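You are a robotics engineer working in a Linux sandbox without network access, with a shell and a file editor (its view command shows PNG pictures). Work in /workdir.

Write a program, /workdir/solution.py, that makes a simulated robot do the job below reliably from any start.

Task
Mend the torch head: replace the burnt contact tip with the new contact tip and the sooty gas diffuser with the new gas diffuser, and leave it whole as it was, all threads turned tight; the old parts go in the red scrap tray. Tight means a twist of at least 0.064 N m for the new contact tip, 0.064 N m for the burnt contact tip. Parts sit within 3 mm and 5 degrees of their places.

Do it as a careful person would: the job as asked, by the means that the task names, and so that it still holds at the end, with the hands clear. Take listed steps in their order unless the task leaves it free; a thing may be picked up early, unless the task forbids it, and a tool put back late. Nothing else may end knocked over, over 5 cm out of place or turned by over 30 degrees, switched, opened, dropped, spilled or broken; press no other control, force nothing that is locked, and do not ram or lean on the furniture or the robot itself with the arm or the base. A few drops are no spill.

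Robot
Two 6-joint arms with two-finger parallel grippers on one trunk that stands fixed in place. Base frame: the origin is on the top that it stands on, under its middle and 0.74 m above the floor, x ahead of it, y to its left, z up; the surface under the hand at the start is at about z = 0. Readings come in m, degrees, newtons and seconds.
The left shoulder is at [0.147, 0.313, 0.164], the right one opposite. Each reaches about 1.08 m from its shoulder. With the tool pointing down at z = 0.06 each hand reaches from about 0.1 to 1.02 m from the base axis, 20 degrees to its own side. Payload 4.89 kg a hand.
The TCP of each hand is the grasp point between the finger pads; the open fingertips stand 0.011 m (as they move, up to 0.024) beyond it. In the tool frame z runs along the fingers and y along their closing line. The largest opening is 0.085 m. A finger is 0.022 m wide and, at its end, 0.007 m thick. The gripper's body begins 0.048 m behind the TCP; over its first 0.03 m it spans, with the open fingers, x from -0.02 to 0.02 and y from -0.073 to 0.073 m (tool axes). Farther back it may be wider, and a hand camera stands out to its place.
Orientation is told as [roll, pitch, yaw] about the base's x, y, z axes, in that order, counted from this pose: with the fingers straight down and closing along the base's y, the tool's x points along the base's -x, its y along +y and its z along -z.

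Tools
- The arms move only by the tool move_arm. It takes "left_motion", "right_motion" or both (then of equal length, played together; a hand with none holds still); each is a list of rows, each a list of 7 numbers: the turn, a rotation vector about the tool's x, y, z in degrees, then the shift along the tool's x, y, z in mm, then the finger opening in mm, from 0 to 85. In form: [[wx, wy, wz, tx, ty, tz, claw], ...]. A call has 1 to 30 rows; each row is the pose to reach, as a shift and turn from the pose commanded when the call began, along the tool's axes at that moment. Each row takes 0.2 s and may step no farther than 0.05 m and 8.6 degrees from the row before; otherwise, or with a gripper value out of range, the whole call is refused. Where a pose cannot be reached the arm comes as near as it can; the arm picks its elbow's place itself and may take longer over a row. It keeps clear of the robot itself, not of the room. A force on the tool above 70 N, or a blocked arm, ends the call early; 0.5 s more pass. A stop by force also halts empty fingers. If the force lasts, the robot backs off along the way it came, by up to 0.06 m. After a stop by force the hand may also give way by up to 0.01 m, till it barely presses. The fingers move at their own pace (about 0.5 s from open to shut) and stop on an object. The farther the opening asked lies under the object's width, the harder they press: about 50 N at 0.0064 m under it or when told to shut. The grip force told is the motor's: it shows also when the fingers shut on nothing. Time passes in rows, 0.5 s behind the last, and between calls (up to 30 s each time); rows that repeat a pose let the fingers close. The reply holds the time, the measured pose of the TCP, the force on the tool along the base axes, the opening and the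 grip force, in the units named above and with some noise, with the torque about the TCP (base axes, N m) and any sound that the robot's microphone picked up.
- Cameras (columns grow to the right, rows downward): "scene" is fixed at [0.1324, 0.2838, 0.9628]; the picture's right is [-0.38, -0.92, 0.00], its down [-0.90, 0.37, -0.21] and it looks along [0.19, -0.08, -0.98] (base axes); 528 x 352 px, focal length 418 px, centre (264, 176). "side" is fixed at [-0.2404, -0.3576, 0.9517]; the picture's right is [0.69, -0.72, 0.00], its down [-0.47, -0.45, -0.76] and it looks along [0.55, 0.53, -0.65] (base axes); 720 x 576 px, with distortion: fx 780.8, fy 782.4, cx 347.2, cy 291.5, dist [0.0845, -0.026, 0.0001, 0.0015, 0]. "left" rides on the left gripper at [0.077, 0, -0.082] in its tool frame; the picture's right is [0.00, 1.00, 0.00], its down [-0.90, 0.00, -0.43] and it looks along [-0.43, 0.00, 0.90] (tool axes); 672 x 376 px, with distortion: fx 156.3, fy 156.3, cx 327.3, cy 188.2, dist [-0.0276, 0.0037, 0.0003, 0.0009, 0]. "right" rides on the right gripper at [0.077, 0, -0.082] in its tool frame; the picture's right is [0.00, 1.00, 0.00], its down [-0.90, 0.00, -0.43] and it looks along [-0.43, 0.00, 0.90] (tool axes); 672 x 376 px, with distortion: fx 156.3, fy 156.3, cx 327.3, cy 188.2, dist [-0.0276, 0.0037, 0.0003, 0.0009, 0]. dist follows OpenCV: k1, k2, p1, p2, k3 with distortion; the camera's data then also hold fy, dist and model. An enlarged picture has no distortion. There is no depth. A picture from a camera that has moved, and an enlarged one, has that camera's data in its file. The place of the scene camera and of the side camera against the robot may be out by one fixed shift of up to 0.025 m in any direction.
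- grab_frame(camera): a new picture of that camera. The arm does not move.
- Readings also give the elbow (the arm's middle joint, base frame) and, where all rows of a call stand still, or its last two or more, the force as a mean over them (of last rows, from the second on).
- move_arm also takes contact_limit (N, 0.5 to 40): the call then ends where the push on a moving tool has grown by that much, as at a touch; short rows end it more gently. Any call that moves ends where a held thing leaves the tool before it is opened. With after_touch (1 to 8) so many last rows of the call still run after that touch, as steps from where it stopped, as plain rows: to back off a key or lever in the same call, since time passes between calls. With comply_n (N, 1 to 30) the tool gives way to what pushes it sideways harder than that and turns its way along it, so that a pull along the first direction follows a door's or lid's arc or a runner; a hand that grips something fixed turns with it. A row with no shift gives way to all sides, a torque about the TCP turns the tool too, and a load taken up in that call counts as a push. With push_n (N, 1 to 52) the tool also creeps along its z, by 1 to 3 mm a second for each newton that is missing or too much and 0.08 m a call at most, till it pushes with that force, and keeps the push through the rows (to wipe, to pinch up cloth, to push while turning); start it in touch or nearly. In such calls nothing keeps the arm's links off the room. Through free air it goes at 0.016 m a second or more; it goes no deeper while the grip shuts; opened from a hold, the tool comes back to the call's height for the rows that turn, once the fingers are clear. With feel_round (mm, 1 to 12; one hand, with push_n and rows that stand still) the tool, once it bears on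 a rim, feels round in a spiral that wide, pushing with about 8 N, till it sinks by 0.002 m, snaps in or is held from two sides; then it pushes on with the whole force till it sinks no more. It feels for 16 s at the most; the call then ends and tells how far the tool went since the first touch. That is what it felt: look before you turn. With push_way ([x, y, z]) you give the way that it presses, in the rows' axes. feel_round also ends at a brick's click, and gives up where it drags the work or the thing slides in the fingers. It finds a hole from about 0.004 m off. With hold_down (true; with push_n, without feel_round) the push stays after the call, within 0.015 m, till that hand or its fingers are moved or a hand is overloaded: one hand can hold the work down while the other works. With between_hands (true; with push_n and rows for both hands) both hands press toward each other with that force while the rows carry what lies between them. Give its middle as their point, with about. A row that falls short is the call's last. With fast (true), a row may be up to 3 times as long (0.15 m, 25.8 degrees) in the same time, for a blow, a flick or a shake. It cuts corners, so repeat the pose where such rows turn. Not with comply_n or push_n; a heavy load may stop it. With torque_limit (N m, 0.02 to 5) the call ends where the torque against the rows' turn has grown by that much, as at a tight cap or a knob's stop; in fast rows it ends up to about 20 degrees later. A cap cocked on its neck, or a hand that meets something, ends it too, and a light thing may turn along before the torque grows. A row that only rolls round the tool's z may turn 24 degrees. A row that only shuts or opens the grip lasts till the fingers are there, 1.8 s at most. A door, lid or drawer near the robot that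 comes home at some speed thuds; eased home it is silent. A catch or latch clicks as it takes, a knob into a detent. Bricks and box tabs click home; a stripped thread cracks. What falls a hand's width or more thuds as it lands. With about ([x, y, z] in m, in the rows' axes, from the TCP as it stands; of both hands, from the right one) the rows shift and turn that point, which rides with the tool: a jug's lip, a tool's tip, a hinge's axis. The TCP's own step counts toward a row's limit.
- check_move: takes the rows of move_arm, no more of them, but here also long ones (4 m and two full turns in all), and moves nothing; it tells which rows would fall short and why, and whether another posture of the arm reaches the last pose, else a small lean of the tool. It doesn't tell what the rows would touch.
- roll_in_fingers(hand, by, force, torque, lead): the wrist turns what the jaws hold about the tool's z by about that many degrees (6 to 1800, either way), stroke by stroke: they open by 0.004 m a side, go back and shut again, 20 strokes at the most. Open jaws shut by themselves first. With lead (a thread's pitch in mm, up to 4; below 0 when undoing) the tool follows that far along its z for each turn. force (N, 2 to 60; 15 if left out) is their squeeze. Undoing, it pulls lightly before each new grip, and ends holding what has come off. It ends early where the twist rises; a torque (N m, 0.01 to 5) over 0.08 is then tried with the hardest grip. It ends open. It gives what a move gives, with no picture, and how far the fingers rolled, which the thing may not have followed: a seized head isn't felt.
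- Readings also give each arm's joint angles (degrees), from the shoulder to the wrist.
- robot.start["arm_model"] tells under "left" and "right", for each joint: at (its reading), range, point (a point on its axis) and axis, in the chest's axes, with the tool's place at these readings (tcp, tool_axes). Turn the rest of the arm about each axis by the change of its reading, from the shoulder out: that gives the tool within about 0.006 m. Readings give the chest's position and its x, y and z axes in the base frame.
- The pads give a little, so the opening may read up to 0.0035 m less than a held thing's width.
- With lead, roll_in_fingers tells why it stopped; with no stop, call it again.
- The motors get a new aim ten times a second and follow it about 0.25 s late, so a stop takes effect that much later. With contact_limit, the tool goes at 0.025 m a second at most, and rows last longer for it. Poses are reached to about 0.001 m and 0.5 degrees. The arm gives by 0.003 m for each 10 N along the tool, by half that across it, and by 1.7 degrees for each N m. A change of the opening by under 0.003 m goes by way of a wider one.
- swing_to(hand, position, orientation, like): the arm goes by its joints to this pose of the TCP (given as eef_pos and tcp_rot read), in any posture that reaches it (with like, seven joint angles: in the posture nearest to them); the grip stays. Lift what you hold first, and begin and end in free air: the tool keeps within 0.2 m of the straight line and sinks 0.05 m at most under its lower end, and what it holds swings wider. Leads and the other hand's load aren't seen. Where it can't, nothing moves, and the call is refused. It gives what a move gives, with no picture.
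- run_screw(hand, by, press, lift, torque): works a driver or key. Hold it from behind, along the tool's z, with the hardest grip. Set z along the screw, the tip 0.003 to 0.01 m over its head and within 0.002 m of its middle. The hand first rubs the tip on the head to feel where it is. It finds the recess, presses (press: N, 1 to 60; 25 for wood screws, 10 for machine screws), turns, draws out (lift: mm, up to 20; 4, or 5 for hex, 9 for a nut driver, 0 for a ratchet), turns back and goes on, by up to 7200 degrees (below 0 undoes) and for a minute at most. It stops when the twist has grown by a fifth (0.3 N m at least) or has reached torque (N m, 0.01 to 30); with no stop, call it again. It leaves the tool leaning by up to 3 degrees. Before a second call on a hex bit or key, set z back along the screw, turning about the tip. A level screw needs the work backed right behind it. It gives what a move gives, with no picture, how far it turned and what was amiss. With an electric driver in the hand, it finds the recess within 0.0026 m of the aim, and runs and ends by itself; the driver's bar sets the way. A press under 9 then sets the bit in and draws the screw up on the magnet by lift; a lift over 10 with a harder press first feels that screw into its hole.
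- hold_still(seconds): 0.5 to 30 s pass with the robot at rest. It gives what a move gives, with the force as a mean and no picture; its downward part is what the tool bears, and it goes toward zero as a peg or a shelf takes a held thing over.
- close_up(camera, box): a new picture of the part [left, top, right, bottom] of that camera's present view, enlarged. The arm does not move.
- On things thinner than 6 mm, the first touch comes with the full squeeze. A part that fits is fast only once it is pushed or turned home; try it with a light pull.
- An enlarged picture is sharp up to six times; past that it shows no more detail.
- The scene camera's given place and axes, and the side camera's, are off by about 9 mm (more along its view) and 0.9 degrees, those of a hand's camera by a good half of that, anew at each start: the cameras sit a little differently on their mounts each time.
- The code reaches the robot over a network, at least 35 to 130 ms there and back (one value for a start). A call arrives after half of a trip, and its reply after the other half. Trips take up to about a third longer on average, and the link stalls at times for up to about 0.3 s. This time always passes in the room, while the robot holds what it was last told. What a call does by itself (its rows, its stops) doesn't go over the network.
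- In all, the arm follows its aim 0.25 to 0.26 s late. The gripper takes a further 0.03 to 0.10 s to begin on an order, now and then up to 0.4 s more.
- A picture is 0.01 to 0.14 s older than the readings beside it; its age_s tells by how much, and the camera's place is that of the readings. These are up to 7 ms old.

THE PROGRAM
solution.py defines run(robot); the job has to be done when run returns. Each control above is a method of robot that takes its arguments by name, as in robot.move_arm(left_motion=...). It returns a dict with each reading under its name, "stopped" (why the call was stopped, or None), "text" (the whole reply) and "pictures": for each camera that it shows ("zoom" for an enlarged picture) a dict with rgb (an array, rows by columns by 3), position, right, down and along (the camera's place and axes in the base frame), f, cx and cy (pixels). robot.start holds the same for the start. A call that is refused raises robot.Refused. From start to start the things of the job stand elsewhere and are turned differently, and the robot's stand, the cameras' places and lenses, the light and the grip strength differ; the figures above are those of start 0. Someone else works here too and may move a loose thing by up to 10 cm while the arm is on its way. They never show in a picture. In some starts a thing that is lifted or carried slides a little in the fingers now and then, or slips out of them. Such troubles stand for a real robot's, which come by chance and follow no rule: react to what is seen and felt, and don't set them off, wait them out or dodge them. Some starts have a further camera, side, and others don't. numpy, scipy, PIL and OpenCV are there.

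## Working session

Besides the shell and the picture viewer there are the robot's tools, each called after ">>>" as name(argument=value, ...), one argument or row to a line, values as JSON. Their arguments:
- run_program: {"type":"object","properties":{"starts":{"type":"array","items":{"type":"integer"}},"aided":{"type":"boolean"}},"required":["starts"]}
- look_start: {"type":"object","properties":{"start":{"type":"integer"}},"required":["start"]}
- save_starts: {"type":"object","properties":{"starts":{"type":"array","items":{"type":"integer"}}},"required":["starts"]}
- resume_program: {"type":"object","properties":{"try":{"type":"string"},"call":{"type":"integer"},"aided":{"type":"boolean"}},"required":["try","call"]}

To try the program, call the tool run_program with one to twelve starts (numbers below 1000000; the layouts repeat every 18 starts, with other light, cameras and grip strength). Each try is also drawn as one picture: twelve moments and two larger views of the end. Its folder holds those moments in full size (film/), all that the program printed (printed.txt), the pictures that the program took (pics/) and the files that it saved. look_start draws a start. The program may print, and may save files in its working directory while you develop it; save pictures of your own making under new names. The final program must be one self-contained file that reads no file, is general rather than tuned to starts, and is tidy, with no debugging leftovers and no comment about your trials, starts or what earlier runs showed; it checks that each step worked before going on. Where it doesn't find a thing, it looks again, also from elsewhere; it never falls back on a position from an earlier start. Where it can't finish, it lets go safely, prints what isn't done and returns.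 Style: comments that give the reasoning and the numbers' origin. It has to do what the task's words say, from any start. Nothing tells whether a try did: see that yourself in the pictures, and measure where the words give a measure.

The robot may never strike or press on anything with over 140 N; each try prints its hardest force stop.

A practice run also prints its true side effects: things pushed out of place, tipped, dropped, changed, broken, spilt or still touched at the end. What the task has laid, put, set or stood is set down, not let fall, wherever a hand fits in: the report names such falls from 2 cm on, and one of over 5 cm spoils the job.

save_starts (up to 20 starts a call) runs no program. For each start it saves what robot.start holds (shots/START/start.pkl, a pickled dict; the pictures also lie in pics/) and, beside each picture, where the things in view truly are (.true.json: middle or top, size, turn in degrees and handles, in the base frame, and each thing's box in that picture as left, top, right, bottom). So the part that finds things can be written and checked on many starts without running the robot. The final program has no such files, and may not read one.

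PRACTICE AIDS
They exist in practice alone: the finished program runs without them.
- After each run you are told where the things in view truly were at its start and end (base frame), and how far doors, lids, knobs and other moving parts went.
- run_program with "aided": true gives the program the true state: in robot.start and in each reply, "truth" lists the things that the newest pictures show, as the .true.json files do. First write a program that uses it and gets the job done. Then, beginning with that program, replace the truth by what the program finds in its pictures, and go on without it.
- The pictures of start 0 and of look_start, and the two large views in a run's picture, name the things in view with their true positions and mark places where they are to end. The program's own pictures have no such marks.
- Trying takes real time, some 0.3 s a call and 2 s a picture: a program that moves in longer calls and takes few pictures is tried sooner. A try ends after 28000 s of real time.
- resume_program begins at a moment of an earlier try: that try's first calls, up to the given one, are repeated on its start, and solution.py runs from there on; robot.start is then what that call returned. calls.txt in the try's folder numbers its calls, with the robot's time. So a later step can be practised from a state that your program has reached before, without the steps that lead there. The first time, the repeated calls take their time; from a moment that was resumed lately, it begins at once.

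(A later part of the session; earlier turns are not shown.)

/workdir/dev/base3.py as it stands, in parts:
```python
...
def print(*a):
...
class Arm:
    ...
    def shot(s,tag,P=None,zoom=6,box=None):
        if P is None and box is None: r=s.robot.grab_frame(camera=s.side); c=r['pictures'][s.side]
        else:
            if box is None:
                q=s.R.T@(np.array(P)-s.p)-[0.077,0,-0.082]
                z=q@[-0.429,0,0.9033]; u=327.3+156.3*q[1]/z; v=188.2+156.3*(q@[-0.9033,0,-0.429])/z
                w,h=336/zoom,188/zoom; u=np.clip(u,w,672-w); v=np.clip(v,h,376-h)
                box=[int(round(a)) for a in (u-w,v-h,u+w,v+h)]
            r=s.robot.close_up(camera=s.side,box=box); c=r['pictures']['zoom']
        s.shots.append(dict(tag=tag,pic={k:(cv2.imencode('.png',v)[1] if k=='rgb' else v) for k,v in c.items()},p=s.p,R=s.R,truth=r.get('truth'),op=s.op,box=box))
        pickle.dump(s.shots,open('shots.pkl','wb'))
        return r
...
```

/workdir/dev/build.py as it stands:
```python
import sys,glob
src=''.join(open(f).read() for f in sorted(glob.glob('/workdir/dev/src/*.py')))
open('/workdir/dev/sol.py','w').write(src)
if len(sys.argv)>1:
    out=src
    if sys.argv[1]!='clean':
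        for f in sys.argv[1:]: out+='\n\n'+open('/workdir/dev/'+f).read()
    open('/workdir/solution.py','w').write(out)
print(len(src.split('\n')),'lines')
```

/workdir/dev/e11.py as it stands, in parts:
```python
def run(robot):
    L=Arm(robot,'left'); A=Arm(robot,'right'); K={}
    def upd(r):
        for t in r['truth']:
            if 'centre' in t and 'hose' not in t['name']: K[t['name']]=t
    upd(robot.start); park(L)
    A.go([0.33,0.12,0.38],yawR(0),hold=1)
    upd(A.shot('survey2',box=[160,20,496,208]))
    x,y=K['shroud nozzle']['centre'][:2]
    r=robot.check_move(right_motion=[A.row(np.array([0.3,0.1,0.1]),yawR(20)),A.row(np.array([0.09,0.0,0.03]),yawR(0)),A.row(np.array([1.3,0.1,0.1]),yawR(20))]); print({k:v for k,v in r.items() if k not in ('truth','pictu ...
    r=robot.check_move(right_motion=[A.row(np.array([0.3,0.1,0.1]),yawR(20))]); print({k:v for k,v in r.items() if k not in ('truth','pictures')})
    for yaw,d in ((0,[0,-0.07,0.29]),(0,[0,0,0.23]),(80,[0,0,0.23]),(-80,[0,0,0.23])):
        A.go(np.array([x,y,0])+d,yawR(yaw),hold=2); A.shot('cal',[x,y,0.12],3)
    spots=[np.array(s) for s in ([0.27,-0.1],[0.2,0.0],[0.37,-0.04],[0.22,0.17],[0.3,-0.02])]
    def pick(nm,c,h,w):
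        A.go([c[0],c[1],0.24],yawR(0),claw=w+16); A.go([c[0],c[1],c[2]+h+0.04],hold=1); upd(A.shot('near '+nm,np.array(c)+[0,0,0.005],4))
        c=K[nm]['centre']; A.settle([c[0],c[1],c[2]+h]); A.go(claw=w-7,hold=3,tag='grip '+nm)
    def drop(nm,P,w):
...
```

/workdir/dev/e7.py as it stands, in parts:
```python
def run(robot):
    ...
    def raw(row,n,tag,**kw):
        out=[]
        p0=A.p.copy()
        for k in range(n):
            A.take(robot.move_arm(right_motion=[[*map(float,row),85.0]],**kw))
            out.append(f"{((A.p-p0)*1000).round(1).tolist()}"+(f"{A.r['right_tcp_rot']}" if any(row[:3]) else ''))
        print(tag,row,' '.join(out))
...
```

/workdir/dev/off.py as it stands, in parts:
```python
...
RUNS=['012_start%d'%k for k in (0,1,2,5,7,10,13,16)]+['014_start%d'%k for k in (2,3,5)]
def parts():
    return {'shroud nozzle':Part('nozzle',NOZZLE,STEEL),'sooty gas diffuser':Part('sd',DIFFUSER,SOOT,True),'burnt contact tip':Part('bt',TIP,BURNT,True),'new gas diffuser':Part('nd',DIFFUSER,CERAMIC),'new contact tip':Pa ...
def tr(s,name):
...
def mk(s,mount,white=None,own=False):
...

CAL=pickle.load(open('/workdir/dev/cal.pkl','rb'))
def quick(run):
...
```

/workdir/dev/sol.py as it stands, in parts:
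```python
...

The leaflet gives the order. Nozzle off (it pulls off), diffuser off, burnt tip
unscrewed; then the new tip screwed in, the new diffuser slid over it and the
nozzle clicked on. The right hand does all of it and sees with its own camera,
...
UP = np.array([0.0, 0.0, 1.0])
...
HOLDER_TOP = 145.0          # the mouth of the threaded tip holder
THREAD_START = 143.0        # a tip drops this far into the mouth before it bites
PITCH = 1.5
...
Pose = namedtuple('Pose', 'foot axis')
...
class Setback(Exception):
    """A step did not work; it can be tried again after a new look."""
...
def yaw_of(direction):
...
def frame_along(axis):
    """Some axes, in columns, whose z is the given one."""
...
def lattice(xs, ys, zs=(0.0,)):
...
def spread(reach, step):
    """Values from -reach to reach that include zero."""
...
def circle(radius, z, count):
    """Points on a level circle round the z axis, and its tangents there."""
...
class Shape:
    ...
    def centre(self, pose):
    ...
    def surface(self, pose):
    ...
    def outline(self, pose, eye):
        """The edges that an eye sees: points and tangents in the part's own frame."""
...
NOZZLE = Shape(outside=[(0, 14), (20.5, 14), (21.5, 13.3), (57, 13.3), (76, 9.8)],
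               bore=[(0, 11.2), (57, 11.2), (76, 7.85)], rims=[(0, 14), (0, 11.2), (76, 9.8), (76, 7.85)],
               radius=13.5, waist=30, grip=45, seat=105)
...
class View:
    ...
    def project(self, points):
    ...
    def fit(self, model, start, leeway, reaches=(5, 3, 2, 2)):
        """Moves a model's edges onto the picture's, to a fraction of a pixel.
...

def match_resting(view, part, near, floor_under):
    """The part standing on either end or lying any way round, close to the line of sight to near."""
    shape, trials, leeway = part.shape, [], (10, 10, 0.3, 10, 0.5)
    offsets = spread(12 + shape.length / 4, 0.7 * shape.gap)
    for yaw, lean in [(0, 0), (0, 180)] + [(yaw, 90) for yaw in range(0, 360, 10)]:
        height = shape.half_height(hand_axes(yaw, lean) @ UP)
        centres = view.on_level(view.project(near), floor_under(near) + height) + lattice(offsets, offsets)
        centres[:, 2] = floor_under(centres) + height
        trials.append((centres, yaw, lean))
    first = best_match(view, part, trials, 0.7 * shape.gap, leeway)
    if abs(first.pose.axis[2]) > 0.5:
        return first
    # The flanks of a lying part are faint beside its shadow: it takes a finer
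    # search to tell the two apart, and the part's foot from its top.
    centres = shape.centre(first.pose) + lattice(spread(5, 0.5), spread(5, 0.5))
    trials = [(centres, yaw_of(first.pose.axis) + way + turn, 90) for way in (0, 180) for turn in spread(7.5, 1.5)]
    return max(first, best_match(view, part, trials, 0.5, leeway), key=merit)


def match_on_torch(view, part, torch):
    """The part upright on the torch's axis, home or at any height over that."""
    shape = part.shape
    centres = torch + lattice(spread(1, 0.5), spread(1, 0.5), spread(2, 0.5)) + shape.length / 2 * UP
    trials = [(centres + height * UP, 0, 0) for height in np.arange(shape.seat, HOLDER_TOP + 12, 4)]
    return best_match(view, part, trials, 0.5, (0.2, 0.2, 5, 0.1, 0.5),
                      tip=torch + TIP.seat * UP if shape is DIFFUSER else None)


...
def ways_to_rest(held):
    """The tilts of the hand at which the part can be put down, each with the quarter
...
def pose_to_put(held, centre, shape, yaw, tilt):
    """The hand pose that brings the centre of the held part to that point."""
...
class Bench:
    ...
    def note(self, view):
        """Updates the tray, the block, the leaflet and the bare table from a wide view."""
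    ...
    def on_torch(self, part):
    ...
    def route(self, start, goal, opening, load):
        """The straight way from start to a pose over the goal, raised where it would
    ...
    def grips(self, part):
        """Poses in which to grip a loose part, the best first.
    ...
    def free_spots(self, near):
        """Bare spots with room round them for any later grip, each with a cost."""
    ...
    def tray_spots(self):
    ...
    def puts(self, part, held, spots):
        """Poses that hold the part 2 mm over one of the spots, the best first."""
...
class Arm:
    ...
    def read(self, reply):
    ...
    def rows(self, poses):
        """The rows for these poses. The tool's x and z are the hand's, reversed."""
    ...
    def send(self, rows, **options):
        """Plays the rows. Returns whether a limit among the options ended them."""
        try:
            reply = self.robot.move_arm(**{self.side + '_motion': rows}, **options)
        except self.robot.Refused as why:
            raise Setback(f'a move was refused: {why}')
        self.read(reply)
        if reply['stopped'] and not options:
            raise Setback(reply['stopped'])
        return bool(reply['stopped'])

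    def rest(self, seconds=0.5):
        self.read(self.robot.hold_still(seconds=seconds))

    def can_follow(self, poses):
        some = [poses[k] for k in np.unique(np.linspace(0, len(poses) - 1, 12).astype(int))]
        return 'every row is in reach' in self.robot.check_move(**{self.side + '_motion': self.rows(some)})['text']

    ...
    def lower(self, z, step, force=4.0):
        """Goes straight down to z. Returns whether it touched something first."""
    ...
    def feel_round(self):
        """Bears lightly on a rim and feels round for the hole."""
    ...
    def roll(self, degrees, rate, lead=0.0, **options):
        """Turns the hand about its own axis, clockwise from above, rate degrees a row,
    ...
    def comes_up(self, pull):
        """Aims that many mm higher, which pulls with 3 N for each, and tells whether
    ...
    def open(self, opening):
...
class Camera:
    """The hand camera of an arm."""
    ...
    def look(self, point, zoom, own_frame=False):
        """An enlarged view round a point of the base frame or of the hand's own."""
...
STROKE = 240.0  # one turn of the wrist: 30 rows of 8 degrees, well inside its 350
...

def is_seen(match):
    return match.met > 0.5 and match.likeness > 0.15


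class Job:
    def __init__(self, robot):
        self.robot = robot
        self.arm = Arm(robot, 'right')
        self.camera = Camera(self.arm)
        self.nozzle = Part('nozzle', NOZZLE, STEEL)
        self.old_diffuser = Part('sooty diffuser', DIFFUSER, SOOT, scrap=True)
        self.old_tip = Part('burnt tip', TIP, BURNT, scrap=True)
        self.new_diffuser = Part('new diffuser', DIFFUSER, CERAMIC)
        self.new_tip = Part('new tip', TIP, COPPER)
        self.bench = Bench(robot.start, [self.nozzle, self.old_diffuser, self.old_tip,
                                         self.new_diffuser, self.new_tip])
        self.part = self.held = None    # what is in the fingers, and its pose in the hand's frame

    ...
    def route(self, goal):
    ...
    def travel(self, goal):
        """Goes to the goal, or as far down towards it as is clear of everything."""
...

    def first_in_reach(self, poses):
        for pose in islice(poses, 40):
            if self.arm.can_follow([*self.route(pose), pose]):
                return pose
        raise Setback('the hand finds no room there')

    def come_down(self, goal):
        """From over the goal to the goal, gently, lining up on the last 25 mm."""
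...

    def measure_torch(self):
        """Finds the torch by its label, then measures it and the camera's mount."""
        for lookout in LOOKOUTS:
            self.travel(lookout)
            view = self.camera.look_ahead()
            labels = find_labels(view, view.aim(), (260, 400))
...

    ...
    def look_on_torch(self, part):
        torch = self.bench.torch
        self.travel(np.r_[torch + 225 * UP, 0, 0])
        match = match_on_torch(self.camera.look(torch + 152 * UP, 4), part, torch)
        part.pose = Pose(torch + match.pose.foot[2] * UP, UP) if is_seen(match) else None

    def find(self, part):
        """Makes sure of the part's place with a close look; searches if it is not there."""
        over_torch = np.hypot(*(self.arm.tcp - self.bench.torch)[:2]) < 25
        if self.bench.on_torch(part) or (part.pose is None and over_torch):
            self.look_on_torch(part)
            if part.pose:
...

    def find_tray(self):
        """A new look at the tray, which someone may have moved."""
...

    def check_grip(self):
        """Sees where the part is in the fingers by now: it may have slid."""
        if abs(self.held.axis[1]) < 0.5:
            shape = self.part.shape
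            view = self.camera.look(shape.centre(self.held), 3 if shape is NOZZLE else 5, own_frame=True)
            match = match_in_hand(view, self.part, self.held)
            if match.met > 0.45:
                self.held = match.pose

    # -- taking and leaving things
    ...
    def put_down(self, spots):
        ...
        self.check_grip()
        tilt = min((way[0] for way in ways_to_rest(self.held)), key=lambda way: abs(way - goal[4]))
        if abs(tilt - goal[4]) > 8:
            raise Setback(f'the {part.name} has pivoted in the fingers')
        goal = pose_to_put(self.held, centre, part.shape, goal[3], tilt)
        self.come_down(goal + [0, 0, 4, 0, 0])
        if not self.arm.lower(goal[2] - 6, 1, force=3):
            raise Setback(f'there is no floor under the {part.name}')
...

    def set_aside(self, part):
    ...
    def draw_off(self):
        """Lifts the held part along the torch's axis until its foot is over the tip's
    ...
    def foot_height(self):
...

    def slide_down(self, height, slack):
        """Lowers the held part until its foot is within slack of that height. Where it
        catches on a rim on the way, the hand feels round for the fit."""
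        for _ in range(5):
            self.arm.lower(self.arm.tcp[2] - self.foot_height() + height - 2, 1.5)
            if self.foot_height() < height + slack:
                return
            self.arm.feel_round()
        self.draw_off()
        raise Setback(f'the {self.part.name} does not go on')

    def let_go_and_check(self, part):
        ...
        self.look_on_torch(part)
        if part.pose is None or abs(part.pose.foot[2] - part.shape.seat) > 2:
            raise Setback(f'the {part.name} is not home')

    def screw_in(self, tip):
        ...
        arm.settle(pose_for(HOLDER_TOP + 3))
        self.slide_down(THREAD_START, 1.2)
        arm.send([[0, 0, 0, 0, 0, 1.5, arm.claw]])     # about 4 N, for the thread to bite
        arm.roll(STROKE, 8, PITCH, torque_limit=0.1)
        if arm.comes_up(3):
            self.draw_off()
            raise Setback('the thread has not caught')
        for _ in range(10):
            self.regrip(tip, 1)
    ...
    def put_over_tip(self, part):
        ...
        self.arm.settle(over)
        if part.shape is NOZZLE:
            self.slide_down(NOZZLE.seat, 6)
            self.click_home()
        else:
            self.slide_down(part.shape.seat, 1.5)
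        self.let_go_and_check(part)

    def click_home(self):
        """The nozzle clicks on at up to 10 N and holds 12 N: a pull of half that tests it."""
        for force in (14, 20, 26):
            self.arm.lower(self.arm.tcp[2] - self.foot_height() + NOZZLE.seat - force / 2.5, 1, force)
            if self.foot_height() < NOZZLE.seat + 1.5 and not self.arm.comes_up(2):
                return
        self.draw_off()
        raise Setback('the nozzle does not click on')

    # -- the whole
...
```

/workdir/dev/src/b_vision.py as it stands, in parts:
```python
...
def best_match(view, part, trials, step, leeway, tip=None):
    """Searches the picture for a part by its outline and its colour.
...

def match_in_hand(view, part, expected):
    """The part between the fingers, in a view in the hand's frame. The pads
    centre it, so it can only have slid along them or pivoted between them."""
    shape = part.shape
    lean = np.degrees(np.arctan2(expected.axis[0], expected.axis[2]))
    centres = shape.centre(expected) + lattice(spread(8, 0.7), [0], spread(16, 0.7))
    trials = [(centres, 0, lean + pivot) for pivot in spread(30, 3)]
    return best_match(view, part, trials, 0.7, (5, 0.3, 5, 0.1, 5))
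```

```bash
cd /workdir; python3 - <<'EOF'
p='dev/src/b_vision.py'; s=open(p).read()
i=s.index('def match_in_hand')
s=s[:i]+'''def match_in_hand(view, part, expected):
    """The part along the fingers, in a view in the hand's frame. One view cannot tell
    a shift along the line of sight, so only a slide along the fingers is searched for."""
    shape = part.shape
    lean = np.degrees(np.arctan2(expected.axis[0], expected.axis[2]))
    centres = shape.centre(expected) + lattice([0], [0], spread(2, 0.5))
    trials = [(centres + slide * UP, 0, lean) for slide in range(-28, 13, 4)]
    return best_match(view, part, trials, 0.5, (0.05, 0.05, 5, 0.05, 0.05))

'''
open(p,'w').write(s)
EOF
python3 dev/build.py; rm -f /tmp/v/a.png; python3 /tmp/o9.py > /tmp/o9.txt; grep -E " nt " /tmp/o9.txt;  grep -E " noz " /tmp/o9.txt | awk 'NR%3==0';  grep -E " (sd|nd) " /tmp/o9.txt | awk 'NR%5==0'; grep "^10 22" /tmp/o9.txt
```

```text
1460 lines
1 17 nt 0.2s met 0.59 col 0.83 foot [  0.    -0.   -35.44] err [-0.03 -0.19  0.06] lean -0.0 tilt 0
1 18 nt 0.2s met 0.49 col 0.81 foot [  0.    -0.03 -35.33] err [-1.   -0.3   0.17] lean 0.0 tilt 1
1 19 nt 0.2s met 0.62 col 0.85 foot [  0.    -0.02 -35.38] err [-0.   -0.62  0.72] lean -0.0 tilt 0
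1 27 nt 0.3s met 0.70 col 0.83 foot [  0.     0.03 -38.08] err [ 0.2  -0.13 -0.28] lean -0.0 tilt 0
1 28 nt 0.2s met 0.60 col 0.79 foot [  0.     0.   -37.73] err [ 0.4   0.27 -0.43] lean 0.0 tilt 0
1 29 nt 0.3s met 0.67 col 0.86 foot [  0.     0.03 -37.62] err [-0.4   0.13  0.58] lean -0.0 tilt 0
2 17 nt 0.2s met 0.55 col 0.48 foot [  0.    -0.01 -36.99] err [ 0.2   0.28 -0.49] lean 0.0 tilt 1
2 18 nt 0.2s met 0.47 col 0.62 foot [  0.01  -0.03 -36.74] err [ 0.32 -0.2  -0.84] lean -0.0 tilt 1
2 19 nt 0.3s met 0.55 col 0.50 foot [ -0.    -0.02 -36.87] err [-0.27 -0.15 -0.77] lean 0.0 tilt 1
2 32 nt 0.2s met 0.52 col 0.48 foot [  0.    -0.03 -36.74] err [-0.69 -0.33  0.16] lean -0.0 tilt 0
2 33 nt 0.3s met 0.46 col 0.65 foot [  0.01  -0.02 -36.74] err [-1.12 -0.32 -0.64] lean -0.0 tilt 0
2 34 nt 0.2s met 0.57 col 0.57 foot [  0.01  -0.04 -36.79] err [-0.88 -0.08 -0.09] lean -0.0 tilt 1
5 17 nt 0.3s met 0.52 col 0.36 foot [  0.     0.03 -35.45] err [-0.27 -0.42  0.25] lean 0.0 tilt 0
5 18 nt 0.2s met 0.48 col 0.71 foot [  0.    -0.02 -36.07] err [0.44 0.24 0.04] lean 0.0 tilt 0
5 19 nt 0.2s met 0.51 col 0.34 foot [  0.     0.03 -35.46] err [-0.7   0.5   0.24] lean 0.0 tilt 0
5 27 nt 0.3s met 0.55 col 0.38 foot [  0.     0.02 -36.57] err [-0.16 -0.24  0.03] lean -0.0 tilt 1
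5 28 nt 0.4s met 0.45 col 0.77 foot [  0.    -0.   -36.79] err [ 0.72 -0.03 -1.18] lean -0.0 tilt 0
5 29 nt 0.3s met 0.53 col 0.44 foot [  0.     0.03 -36.49] err [-0.61  0.33 -0.39] lean 0.0 tilt 1
2 23 nt 0.3s met 0.28 col 0.09 foot [ -0.01  -0.   -42.3 ] err [ 0.4   0.14 -6.  ] lean 0.0 tilt 0
3 23 nt 0.3s met 0.32 col 0.02 foot [ -0.    -0.04 -62.98] err [  0.22   0.4  -35.68] lean 0.0 tilt 5
5 23 nt 0.3s met 0.51 col 0.75 foot [ -0.01   0.05 -36.02] err [-0.   -0.35  0.08] lean 0.0 tilt 0
0 22 noz 0.3s met 0.59 col 0.33 foot [  0.01  -0.03 -45.06] err [0.45 0.31 0.34] lean -0.0 tilt 0
0 32 noz 0.4s met 0.49 col 0.24 foot [  0.02   0.04 -44.51] err [-0.93 -0.22  0.59] lean -0.0 tilt 0
1 8 noz 0.3s met 0.74 col 0.27 foot [  0.     0.03 -45.52] err [ 0.28  0.14 -0.42] lean -0.0 tilt 0
1 23 noz 0.3s met 0.74 col 0.16 foot [ -0.01   0.02 -45.81] err [ 0.58 -0.26 -0.1 ] lean 0.0 tilt 0
1 33 noz 0.3s met 0.61 col 0.25 foot [  0.02   0.05 -45.31] err [ 0.11  0.14 -0.41] lean -0.0 tilt 1
2 9 noz 0.3s met 0.32 col 0.05 foot [  0.01  -0.01 -45.29] err [ 0.52 -0.41 -0.89] lean -0.0 tilt 0
2 29 noz 0.3s met 0.26 col 0.02 foot [ -0.01  -0.   -45.36] err [-0.12 -0.2  -0.16] lean 0.0 tilt 0
2 44 noz 0.3s met 0.28 col 0.03 foot [  0.    -0.03 -45.54] err [ 0.02  0.63 -1.23] lean -0.0 tilt 0
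5 22 noz 0.3s met 0.57 col 0.01 foot [  0.02   0.04 -45.02] err [-0.58  0.02  0.78] lean -0.0 tilt 0
5 32 noz 0.6s met 0.38 col 0.00 foot [  0.01   0.01 -46.31] err [ 0.24 -0.07 -1.41] lean -0.0 tilt 0
7 8 noz 0.3s met 0.73 col 0.23 foot [  0.02   0.01 -44.9 ] err [-0.98 -0.02  0.7 ] lean -0.0 tilt 0
10 8 noz 0.3s met 0.79 col 0.01 foot [ -0.01   0.04 -46.29] err [ 0.88  0.06 -0.89] lean -0.0 tilt 0
10 23 noz 0.3s met 0.42 col 0.66 foot [ -0.    -0.05 -63.58] err [-29.51 233.07 202.5 ] lean -0.0 tilt 90
13 22 noz 0.3s met 0.71 col 0.00 foot [ -0.01   0.   -45.83] err [ 0.68  0.2  -0.63] lean -0.0 tilt 0
13 32 noz 0.3s met 0.71 col 0.00 foot [ -0.01   0.05 -45.95] err [ 0.69 -0.25  0.25] lean 0.0 tilt 0
16 8 noz 0.2s met 0.49 col 0.02 foot [  0.     0.04 -44.46] err [ 0.39 -0.02  0.94] lean 0.0 tilt 0
16 18 noz 0.3s met 0.65 col 0.03 foot [  0.02   0.02 -45.21] err [0.01 0.7  0.5 ] lean -0.0 tilt 0
16 23 noz 0.3s met 0.62 col 0.02 foot [  0.03  -0.01 -44.47] err [-0.8   0.11  0.22] lean -0.0 tilt 0
0 19 nd 0.2s met 0.75 col 0.55 foot [ -0.01  -0.01 -30.73] err [ 0.53 -0.24  0.67] lean 0.0 tilt 0
1 14 sd 0.3s met 0.69 col 0.37 foot [  0.     0.03 -30.01] err [-0.97  0.27  0.79] lean 0.0 tilt 0
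2 24 nd 0.2s met 0.62 col 0.65 foot [ -0.    -0.01 -29.3 ] err [-0.73 -0.31  0.4 ] lean 0.0 tilt 1
5 14 sd 0.3s met 0.59 col 0.27 foot [ -0.     0.04 -29.98] err [ 0.02 -0.39 -0.18] lean -0.0 tilt 1
10 17 nd 0.3s met 0.77 col 0.37 foot [ -0.01  -0.01 -30.49] err [ 0.28 -0.12 -0.19] lean -0.0 tilt 0
10 27 nd 0.2s met 0.79 col 0.50 foot [ -0.     0.01 -29.36] err [-0.13  0.27  0.34] lean -0.0 tilt 0
13 19 nd 0.3s met 0.77 col 0.83 foot [  0.     0.04 -28.59] err [-0.83  0.41  0.91] lean 0.0 tilt 0
16 14 sd 0.3s met 0.71 col 0.41 foot [ -0.01   0.03 -29.93] err [-0.45  0.1   0.07] lean -0.0 tilt 0
10 22 noz 0.3s met 0.89 col 0.69 foot [ -0.01  -0.01 -74.42] err [ 0.99  0.19 -0.62] lean 0.0 tilt 0
```

```bash
cd /workdir; python3 - <<'EOF'
p='dev/src/e_job.py'; s=open(p).read()
def rep(a,b):
    global s
    assert s.count(a)==1,(s.count(a),a)
    s=s.replace(a,b)
rep('''        torch = self.bench.torch
        self.travel(np.r_[torch + 225 * UP, 0, 0])
        match = match_on_torch(self.camera.look(torch + 152 * UP, 4), part, torch)
        part.pose = Pose(torch + match.pose.foot[2] * UP, UP) if is_seen(match) else None
''','''        torch, seat = self.bench.torch, part.shape.seat
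        self.travel(np.r_[torch + 220 * UP, 0, 0])
        match = match_on_torch(self.camera.look(torch + 152 * UP, 4), part, torch)
        # Seen from above, a height is good to 2.5 mm: what shows that near its seat is on it.
        height = seat if abs(match.pose.foot[2] - seat) < 3.5 else match.pose.foot[2]
        part.pose = Pose(torch + height * UP, UP) if is_seen(match, 0.56) else None
''')
rep('''def is_seen(match):
    return match.met > 0.5 and match.likeness > 0.15
''','''def is_seen(match, met=0.5):
    return match.met > met and match.likeness > 0.15
''')
rep('''        over_torch = np.hypot(*(self.arm.tcp - self.bench.torch)[:2]) < 25
        if self.bench.on_torch(part) or (part.pose is None and over_torch):
''','''        if part.pose is None or self.bench.on_torch(part):
''')
rep('''        """Sees where the part is in the fingers by now: it may have slid."""
        if abs(self.held.axis[1]) < 0.5:
            shape = self.part.shape
            view = self.camera.look(shape.centre(self.held), 3 if shape is NOZZLE else 5, own_frame=True)
            match = match_in_hand(view, self.part, self.held)
            if match.met > 0.45:
                self.held = match.pose
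''','''        """Sees whether a part that points along the fingers has slid in them. The picture
        is good to 1 mm, so a smaller shift than that counts as none."""
        shape, held = self.part.shape, self.held
        if held.axis[2] > 0.99:
            view = self.camera.look(held.foot + 0.6 * shape.length * UP, 3, own_frame=True)
            match = match_in_hand(view, self.part, held)
            if match.met > 0.4 and abs(match.pose.foot[2] - held.foot[2]) > 1.2:
                self.held = Pose(np.r_[held.foot[:2], match.pose.foot[2]], held.axis)
''')
rep('''        tilt = min((way[0] for way in ways_to_rest(self.held)), key=lambda way: abs(way - goal[4]))
        if abs(tilt - goal[4]) > 8:
            raise Setback(f'the {part.name} has pivoted in the fingers')
        goal = pose_to_put(self.held, centre, part.shape, goal[3], tilt)
        self.come_down(goal + [0, 0, 4, 0, 0])
''','''        goal = pose_to_put(self.held, centre, part.shape, *goal[3:])
        self.come_down(goal + [0, 0, 10, 0, 0])    # a part held across the fingers may have slid that far
''')
rep('''    def slide_down(self, height, slack):
        """Lowers the held part until its foot is within slack of that height. Where it
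        catches on a rim on the way, the hand feels round for the fit."""
        for _ in range(5):
            self.arm.lower(self.arm.tcp[2] - self.foot_height() + height - 2, 1.5)
            if self.foot_height() < height + slack:
                return
            self.arm.feel_round()
        self.draw_off()
        raise Setback(f'the {self.part.name} does not go on')
''','''    def push_to(self, height, step, force=4.0):
        """Lowers the held part's foot towards that height, until it meets that force."""
        self.arm.lower(self.arm.tcp[2] - self.foot_height() + height, step, force)

    def start_over(self, why):
        """The part may sit askew in the fingers: it is put down, to be gripped anew."""
        self.draw_off()
        self.set_aside(self.part)
        raise Setback(why)

    def slide_down(self):
        """Lowers the diffuser or the nozzle until it bears near its seat. The rims on which
        it can catch lie 18 mm or more over that; there the hand feels round for the fit."""
        seat = self.part.shape.seat
        for _ in range(5):
            self.push_to(seat - 5, 1.5)
            if self.foot_height() < seat + 9:
                return
            self.arm.feel_round()
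        self.start_over(f'the {self.part.name} does not go on')
''')
rep("abs(part.pose.foot[2] - part.shape.seat) > 2:","part.pose.foot[2] != part.shape.seat:")
rep('''        self.slide_down(THREAD_START, 1.2)
        arm.send([[0, 0, 0, 0, 0, 1.5, arm.claw]])     # about 4 N, for the thread to bite
        arm.roll(STROKE, 8, PITCH, torque_limit=0.1)
        if arm.comes_up(3):
            self.draw_off()
            raise Setback('the thread has not caught')
''','''        self.push_to(THREAD_START - 4, 1)
        if self.foot_height() > (THREAD_START + HOLDER_TOP) / 2:    # it stands on the mouth's rim
            arm.feel_round()
        arm.send([[0, 0, 0, 0, 0, 1.5, arm.claw]])     # about 4 N, for the thread to bite
        arm.roll(STROKE, 8, PITCH, torque_limit=0.1)
        if arm.comes_up(3):
            self.start_over('the thread has not caught')
''')
rep('''        if part.shape is NOZZLE:
            self.slide_down(NOZZLE.seat, 6)
            self.click_home()
        else:
            self.slide_down(part.shape.seat, 1.5)
''','''        self.slide_down()
        if part.shape is NOZZLE:
            self.click_home()
''')
rep('''            self.arm.lower(self.arm.tcp[2] - self.foot_height() + NOZZLE.seat - force / 2.5, 1, force)
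            if self.foot_height() < NOZZLE.seat + 1.5 and not self.arm.comes_up(2):
                return
        self.draw_off()
        raise Setback('the nozzle does not click on')
''','''            self.push_to(NOZZLE.seat - force / 2, 1, force)
            if not self.arm.comes_up(2):
                return
        self.start_over('the nozzle does not click on')
''')
open(p,'w').write(s)
EOF
cat > dev/harness.py <<'EOF'
# ======== development harness (not part of the program)
import time as _time, pickle as _pickle, traceback as _tb
np.set_printoptions(precision=1, suppress=True, linewidth=200)
_LOG = open('log.txt', 'w'); _IMS = []; _STATE = dict(truth=None, t=0.0, job=None, shots=[])
_NAMES = {'nozzle': 'shroud nozzle', 'sooty diffuser': 'sooty gas diffuser', 'burnt tip': 'burnt contact tip',
          'new diffuser': 'new gas diffuser', 'new tip': 'new contact tip'}
HOOKS = []
def _log(*a):
    print(*a, file=_LOG, flush=True)
def _true(name):
    for t in _STATE['truth'] or []:
        if t['name'] == _NAMES.get(name, name) and 'centre' in t: return t
class _Proxy:
    def __init__(self, robot): self._r = robot; self.start = robot.start; self.Refused = robot.Refused
    def __getattr__(self, name):
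        f = getattr(self._r, name)
        def call(**k):
            for h in HOOKS: k = h(self._r, name, k) or k
            try: r = f(**k)
            except self.Refused as e:
                _log('   REFUSED', name, e); raise
            if r.get('truth'): _STATE['truth'] = r['truth']
            if 'time' in r: _STATE['t'] = r['time']
            if name in ('move_arm',) and 'right_motion' in k:
                o = {a: b for a, b in k.items() if a != 'right_motion'}; rows = k['right_motion']
                heard = [l for l in r['text'].split('\n') if 'heard' in l or 'felt' in l.lower() or 'feel' in l.lower()]
                _log(f"   {r['time']:.1f} mv{len(rows)}", np.array(rows[-1]), o or '', '->', 1000 * np.array(r['right_eef_pos']), np.array(r['right_tcp_rot']),
                     'F', np.array(r['right_contact_force']), 'T%.2f' % r['right_torque'][2], 'o%.1f' % (1000 * r['right_opening']), (r['stopped'] or '')[:60], str(heard)[:200] if heard else '')
            elif name == 'check_move':
                if 'every row is in reach' not in r['text']: _log('   check:', r['text'][:200].replace('\n', ' '))
            elif name == 'hold_still':
                _log(f"   {r['time']:.1f} rest F", np.array(r['right_contact_force']), 'T%.2f' % r['right_torque'][2])
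            return r
        return call
def _draw(v, part, pose, txt):
    P, T = part.shape.outline(pose, v.eye); P = pose.foot + P @ frame_along(pose.axis).T
    uv = v.project(P); c = (uv.max(0) + uv.min(0)) / 2; h = int(max(np.ptp(uv, axis=0)) / 2 * 1.3 + 10); sc = 240 / (2 * h)
    M = np.array([[sc, 0, -(c[0] - h) * sc], [0, sc, -(c[1] - h) * sc]], float)
    im = np.clip(cv2.warpAffine(v.rgb, M, (240, 240), flags=cv2.INTER_CUBIC) * 1.35, 0, 255).astype(np.uint8)
    for p in uv @ M[:, :2].T + M[:, 2]: cv2.circle(im, (int(p[0] * 16), int(p[1] * 16)), 10, (0, 255, 0), -1, cv2.LINE_AA, 4)
    cv2.putText(im, txt, (2, 12), 0, 0.42, (255, 255, 0), 1)
    return im
def _wrap_match(name):
    f = globals()[name]
    def g(view, part, *a):
        t = _time.time(); m = f(view, part, *a); c = part.shape.centre(m.pose); T = _true(part.name); err = ''
        if T:
            arm = _STATE['job'].arm; w = arm.tcp + arm.axes @ c if name == 'match_in_hand' else c
            err = f"err {w - 1000 * np.array(T['centre'])} tilt {T.get('tilt')}"
        _log(f"  {name} #{len(_IMS)} shot{len(_STATE['shots']) - 1} {part.name} met {m.met:.2f} like {m.likeness:.2f} c {c} axis {np.array2string(m.pose.axis, precision=2)} {err} ({_time.time() - t:.1f}s)")
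        _IMS.append(_draw(view, part, m.pose, f'{len(_IMS)} {part.name} {m.met:.2f} {m.likeness:.2f}'))
        return m
    globals()[name] = g
for _n in ('match_resting', 'match_on_torch', 'match_in_hand'): _wrap_match(_n)
def _wrap_method(cls, name):
    f = getattr(cls, name)
    def g(self, *a, **k):
        _STATE['job'] = self
        _log(f"{'== ' if name == 'attempt' else ' '}{name}", *[getattr(x, 'name', x) for x in a if isinstance(x, (str, Part, int))], f"t={_STATE['t']:.0f}")
        t = _time.time()
        try: r = f(self, *a, **k)
        except Setback as e:
            if not getattr(e, 'logged', False): _log('  SETBACK', e); e.logged = True
            raise
        if name == 'first_in_reach': _log('  chose', r, f'({_time.time() - t:.1f}s)')
        if name == 'grip': _log('  held', self.held.foot, np.array2string(self.held.axis, precision=2))
        if name in ('measure_torch', 'survey', 'find_tray'):
            b = self.bench; _log('  bench torch', b.torch, 'tray', b.tray and (b.tray.centre, round(yaw_of(b.tray.axes[:, 0]))), 'block', b.block and b.block.centre, 'leaflet', b.leaflet and b.leaflet.centre, 'bare', len(b.bare))
        return r
    setattr(cls, name, g)
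for _n in ('attempt measure_torch survey find find_tray pick_up put_down grip release unscrew screw_in tighten put_over_tip click_home recover first_in_reach start_over slide_down').split(): _wrap_method(Job, _n)
_look = Camera.look
def _look2(self, *a, **k):
    v = _look(self, *a, **k)
    _STATE['shots'].append(dict(rgb=cv2.imencode('.png', v.rgb.astype(np.uint8))[1], f=v.focal, middle=v.middle, tcp=v.tcp.copy(), hand=v.hand, mount=self.mount, white=self.white, truth=_STATE['truth'], t=_STATE['t'], args=a))
    return v
Camera.look = _look2
_run = run
def run(robot):
    t = _time.time()
    try: _run(_Proxy(robot))
    except Exception:
        _log(_tb.format_exc()); print(_tb.format_exc())
    finally:
        print(f"sim {_STATE['t']:.0f} s, real {_time.time() - t:.0f} s, {len(_STATE['shots'])} pictures")
        job = _STATE['job']
        _pickle.dump(dict(shots=_STATE['shots'], torch=job.bench.torch, yaw=job.bench.plate and yaw_of(job.bench.plate.axes[:, 0])), open('shots.pkl', 'wb'))
        if _IMS:
            while len(_IMS) % 8: _IMS.append(np.zeros_like(_IMS[0]))
            cv2.imwrite('matches.png', np.vstack([np.hstack(_IMS[i:i + 8]) for i in range(0, len(_IMS), 8)])[:, :, ::-1])
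EOF
python3 dev/build.py harness.py; python3 -c "
import sys; sys.path.insert(0,'/workdir'); import os; os.chdir('/tmp'); import solution"; python3 -m pyflakes dev/sol.py 2>&1 | head
```

```text
1467 lines
python3.13: No module named pyflakes
```

```bash
cd /workdir; cat > /tmp/o11.py <<'EOF'
import sys; sys.path.insert(0,'/workdir/dev')
from off import *
from itertools import islice
for run in RUNS:
    S,m,white,b=quick(run); P=parts(); s=[x for x in S if x['tag']=='survey2'][0]; b.note(mk(s,m,white)); b.parts=list(P.values())
    for nm in ('shroud nozzle','sooty gas diffuser','burnt contact tip'): P[nm].pose=Pose(b.torch+P[nm].shape.seat*UP,UP)
    for nm in ('new gas diffuser','new contact tip'):
        c=1000*np.array(tr(s,nm)['centre']); P[nm].pose=Pose(c-UP*P[nm].shape.length/2,UP)
    print(run,'torch',b.torch)
    for nm in ('new gas diffuser','new contact tip'):
        t=time.time(); g=list(islice(b.grips(P[nm]),2)); print('  ',nm,P[nm].pose.foot,g,f'{time.time()-t:.1f}s')
    held=Pose(-45*UP,UP); noz=P['shroud nozzle']; noz.pose=None
    t=time.time(); g=list(islice(b.puts(noz,held,b.free_spots(b.torch)),2)); print('   put nozzle',g,f'{time.time()-t:.1f}s')
    t=time.time(); r=b.route(np.r_[b.torch+228*UP,0,0],g[0],27,[(NOZZLE.surface(held),0.)]); print('   route',r[:,2],f'{time.time()-t:.1f}s')
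    sd=P['sooty gas diffuser']; sd.pose=None
    t=time.time(); g=list(islice(b.puts(sd,Pose(-30*UP,UP),b.tray_spots()),1)); print('   put sd',g,b.tray.centre,f'{time.time()-t:.1f}s')
    sd.pose=Pose(g[0][:3]-30*UP,UP); bt=P['burnt contact tip']; bt.pose=None
    t=time.time(); g=list(islice(b.puts(bt,Pose(-36*UP,UP),b.tray_spots()),1)); print('   put bt',g,f'{time.time()-t:.1f}s')
EOF
python3 /tmp/o11.py | sed 's/array//g'
```

```text
012_start0 torch [385.05 195.07   0.  ]
   new gas diffuser [444. 336.   0.] [([444., 336.,  30.,   0.,   0.]), ([444., 336.,  30., -15.,   0.])] 0.1s
   new contact tip [338. 110.   0.] [([338., 110.,  36.,  75.,   0.]), ([338., 110.,  36.,  90.,   0.])] 0.3s
   put nozzle [([225.05, 195.07,  47.  ,   0.  ,   0.  ]), ([225.05, 215.07,  47.  ,   0.  ,   0.  ])] 0.1s
   route [244.  249.9 231.8 173.7 155.6 137.5 135.4 135.  135.  135.  135. ] 0.6s
   put sd [([333.91, 403.71,  36.  , -30.  ,   0.  ])] [333.91 403.71  11.  ] 1.6s
   put bt [([340.81, 426.69,  42.  ,  60.  ,   0.  ])] 1.5s
012_start1 torch [385.01 145.28   0.  ]
   new gas diffuser [336.  36.   0.] [([336.,  36.,  30.,  60.,   0.]), ([336.,  36.,  30.,  45.,   0.])] 0.2s
   new contact tip [417. -73.   0.] [([417., -73.,  36.,  -0.,   0.]), ([417., -73.,  36., -15.,   0.])] 0.1s
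   put nozzle [([225.01, 145.28,  47.  ,  -0.  ,   0.  ]), ([225.01, 165.28,  47.  ,   0.  ,   0.  ])] 0.1s
   route [244.  249.9 231.8 173.7 155.6 137.5 135.4 135.  135.  135.  135. ] 0.5s
   put sd [([420.79, 294.95,  36.  ,  -0.  ,   0.  ])] [420.79 294.95  11.  ] 1.4s
   put bt [([419.87, 270.97,  42.  , -90.  ,   0.  ])] 1.4s
012_start2 torch [384.94  94.97   0.  ]
   new gas diffuser [278.  35.   0.] [([278.,  35.,  30.,   0.,   0.]), ([278.,  35.,  30., -15.,   0.])] 0.1s
   new contact tip [ 429. -124.    0.] [([ 429., -124.,   36.,   -0.,    0.]), ([ 429., -124.,   36.,  -15.,    0.])] 0.1s
   put nozzle [([224.94, 154.97,  47.  ,   0.  ,   0.  ]), ([224.94, 174.97,  47.  ,   0.  ,   0.  ])] 0.1s
   route [244.  249.9 231.8 173.7 155.6 137.5 135.4 135.  135.  135.  135. ] 0.5s
   put sd [([378.43, 247.29,  36.  ,  30.  ,   0.  ])] [378.43 247.29  11.  ] 1.5s
   put bt [([370.01, 269.76,  42.  , -60.  ,   0.  ])] 1.6s
012_start5 torch [334.79  95.14   0.  ]
   new gas diffuser [363. 210.   0.] [([363., 210.,  30., -45.,   0.]), ([363., 210.,  30., -60.,   0.])] 0.3s
   new contact tip [190. 220.   0.] [([190., 220.,  36.,   0.,   0.]), ([190., 220.,  36.,  15.,   0.])] 0.1s
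   put nozzle [([314.79, -84.86,  47.  ,   0.  ,   0.  ]), ([294.79, -84.86,  47.  ,   0.  ,   0.  ])] 0.1s
   route [244.   243.55 235.09 202.64 178.18 153.73 136.82 136.82 136.36 135.91 135.45 135.  ] 0.7s
   put sd [([305.31, 306.72,  36.  , -30.  ,   0.  ])] [305.31 306.72  11.  ] 1.5s
   put bt [([317.14, 327.6 ,  42.  ,  60.  ,   0.  ])] 1.7s
012_start7 torch [385.04  95.12   0.  ]
   new gas diffuser [131. -19.   0.] [([131., -19.,  30., 135.,   0.]), ([131., -19.,  30., 150.,   0.])] 0.3s
   new contact tip [ 402. -143.    0.] [([ 402., -143.,   36.,    0.,    0.]), ([ 402., -143.,   36.,  -15.,    0.])] 0.1s
   put nozzle [([225.04,  95.12,  47.  ,   0.  ,   0.  ]), ([225.04, 115.12,  47.  ,   0.  ,   0.  ])] 0.1s
   route [244.  249.9 231.8 173.7 155.6 137.5 135.4 135.  135.  135.  135. ] 0.5s
   put sd [([338.82, 272.88,  36.  , -30.  ,   0.  ])] [338.82 272.88  11.  ] 1.6s
   put bt [([347.31, 295.32,  42.  ,  60.  ,   0.  ])] 1.4s
012_start10 torch [335.16 195.09   0.  ]
   new gas diffuser [278. -24.   0.] [([278., -24.,  30.,  45.,   0.]), ([278., -24.,  30.,  60.,   0.])] 0.2s
   new contact tip [356.  16.   0.] [([356.,  16.,  36., -30.,   0.]), ([356.,  16.,  36., -15.,   0.])] 0.1s
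   put nozzle [([175.16, 195.09,  47.  ,   0.  ,   0.  ]), ([175.16, 215.09,  47.  ,   0.  ,   0.  ])] 0.1s
   route [244.  249.9 231.8 173.7 155.6 137.5 135.4 135.  135.  135.  135. ] 0.5s
   put sd [([335.37, 406.64,  36.  ,   0.  ,   0.  ])] [335.37 406.64  11.  ] 1.7s
   put bt [([333.26, 430.54,  42.  , -90.  ,   0.  ])] 1.6s
012_start13 torch [335.09 144.98   0.  ]
   new gas diffuser [211. 210.   0.] [([211., 210.,  30.,   0.,   0.]), ([211., 210.,  30.,  15.,   0.])] 0.1s
   new contact tip [379. 111.   8.] [([379.  ,  85.75,  42.99, -90.  ,  55.  ]), ([379.  ,  92.55,  46.26,  90.  , -32.  ])] 3.3s
   put nozzle [([175.09,  84.98,  47.  ,   0.  ,   0.  ]), ([175.09,  64.98,  47.  ,   0.  ,   0.  ])] 0.1s
   route [244.  249.9 231.8 173.7 155.6 137.5 135.4 135.  135.  135.  135. ] 0.4s
   put sd [([301.25, 319.28,  36.  , -30.  ,   0.  ])] [301.25 319.28  11.  ] 1.3s
   put bt [([310.77, 341.32,  42.  ,  60.  ,   0.  ])] 1.6s
012_start16 torch [384.97  95.01   0.  ]
   new gas diffuser [97. 31.  0.] [([109.03,  34.22,  32.26,  15.  ,  32.  ]), ([107.78,  37.23,  32.26,  30.  ,  32.  ])] 1.3s
   new contact tip [460. 182.   0.] [([460., 182.,  36., -90.,   0.]), ([460., 182.,  36.,  90.,   0.])] 0.3s
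   put nozzle [([224.97,  95.01,  47.  ,   0.  ,   0.  ]), ([224.97, 115.01,  47.  ,   0.  ,   0.  ])] 0.1s
   route [244.  249.9 231.8 173.7 155.6 137.5 135.4 135.  135.  135.  135. ] 0.6s
   put sd [([366.48, 309.98,  36.  ,  30.  ,   0.  ])] [366.48 309.98  11.  ] 1.6s
   put bt [([356.79, 331.94,  42.  , -60.  ,   0.  ])] 1.6s
014_start2 torch [385.    94.93   0.  ]
   new gas diffuser [278.  35.   0.] [([278.,  35.,  30.,   0.,   0.]), ([278.,  35.,  30., -15.,   0.])] 0.1s
   new contact tip [ 429. -124.    0.] [([ 429., -124.,   36.,   -0.,    0.]), ([ 429., -124.,   36.,   15.,    0.])] 0.1s
   put nozzle [([225.  , 154.93,  47.  ,   0.  ,   0.  ]), ([225.  , 174.93,  47.  ,  -0.  ,   0.  ])] 0.1s
   route [244.  249.9 231.8 173.7 155.6 137.5 135.4 135.  135.  135.  135. ] 0.5s
   put sd [([379.01, 247.46,  36.  ,  30.  ,   0.  ])] [379.01 247.46  11.  ] 1.6s
   put bt [([370.75, 269.99,  42.  , -60.  ,   0.  ])] 1.6s
014_start3 torch [385.05  95.11   0.  ]
   new gas diffuser [204.  88.   0.] [([204.,  88.,  30.,   0.,   0.]), ([204.,  88.,  30., -15.,   0.])] 0.1s
   new contact tip [405. -71.   0.] [([405., -71.,  36.,   0.,   0.]), ([405., -71.,  36., -15.,   0.])] 0.1s
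   put nozzle [([ 365.05, -184.89,   47.  ,    0.  ,    0.  ]), ([ 345.05, -184.89,   47.  ,    0.  ,    0.  ])] 0.1s
   route [244.   247.07 218.14 189.21 176.29 163.36 150.43 137.5  136.86 136.86 136.86 136.86 136.86 135.   135.  ] 0.6s
   put sd [([299.53, 250.82,  36.  ,  -0.  ,   0.  ])] [299.53 250.82  11.  ] 1.6s
   put bt [([303.27, 274.53,  42.  , -90.  ,   0.  ])] 1.6s
014_start5 torch [334.99  95.18   0.  ]
   new gas diffuser [363. 210.   0.] [([363., 210.,  30., -45.,   0.]), ([363., 210.,  30., -60.,   0.])] 0.3s
   new contact tip [190. 220.   0.] [([190., 220.,  36.,   0.,   0.]), ([190., 220.,  36.,  15.,   0.])] 0.1s
   put nozzle [([314.99, -84.82,  47.  ,   0.  ,   0.  ]), ([294.99, -84.82,  47.  ,   0.  ,   0.  ])] 0.1s
   route [244.   243.55 235.09 202.64 178.18 153.73 136.82 136.82 136.36 135.91 135.45 135.  ] 0.7s
   put sd [([307.28, 306.97,  36.  , -30.  ,   0.  ])] [307.28 306.97  11.  ] 1.6s
   put bt [([319.44, 327.66,  42.  ,  60.  ,   0.  ])] 1.6s
```

>>> run_program(
  starts=[0],
  aided=true,
)

```text
start 0: the program ran to its end; ended at 784 s after 578 calls; force stops 0; side effects: none; picture: runs/015_start0/film.png
truly, at the start (base frame, m): new gas diffuser middle [0.444, 0.336, 0.014], turned 4.0 degrees; new contact tip middle [0.338, 0.11, 0.02], turned 30.0 degrees; shroud nozzle middle [0.385, 0.195, 0.143], turned -90.0 degrees; red scrap tray top [0.333, 0.404, 0.004], turned -107.0 degrees; red scrap tray middle [0.333, 0.404, 0.011], turned -107.0 degrees; wooden tip block middle [0.261, 0.062, 0.007], turned -53.0 degrees; torch leaflet middle [0.61, 0.214, 0.133], turned -90.0 degrees
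truly, at the end (base frame, m): new gas diffuser middle [0.385, 0.195, 0.141], turned 4.0 degrees; new contact tip middle [0.385, 0.195, 0.157], turned 126.0 degrees; shroud nozzle middle [0.385, 0.195, 0.143], turned -89.0 degrees; burnt contact tip middle [0.353, 0.424, 0.024], turned 164.0 degrees; sooty gas diffuser middle [0.334, 0.403, 0.018], turned -90.0 degrees; red scrap tray top [0.333, 0.404, 0.004], turned -107.0 degrees; wooden tip block middle [0.261, 0.062, 0.007], turned -53.0 degrees; torch leaflet middle [0.61, 0.214, 0.133], turned -90.0 degrees
the new tip is tight at 0.13 N m
done: the torch head is mended and the old parts are in the tray
sim 784 s, real 940 s, 33 pictures
```

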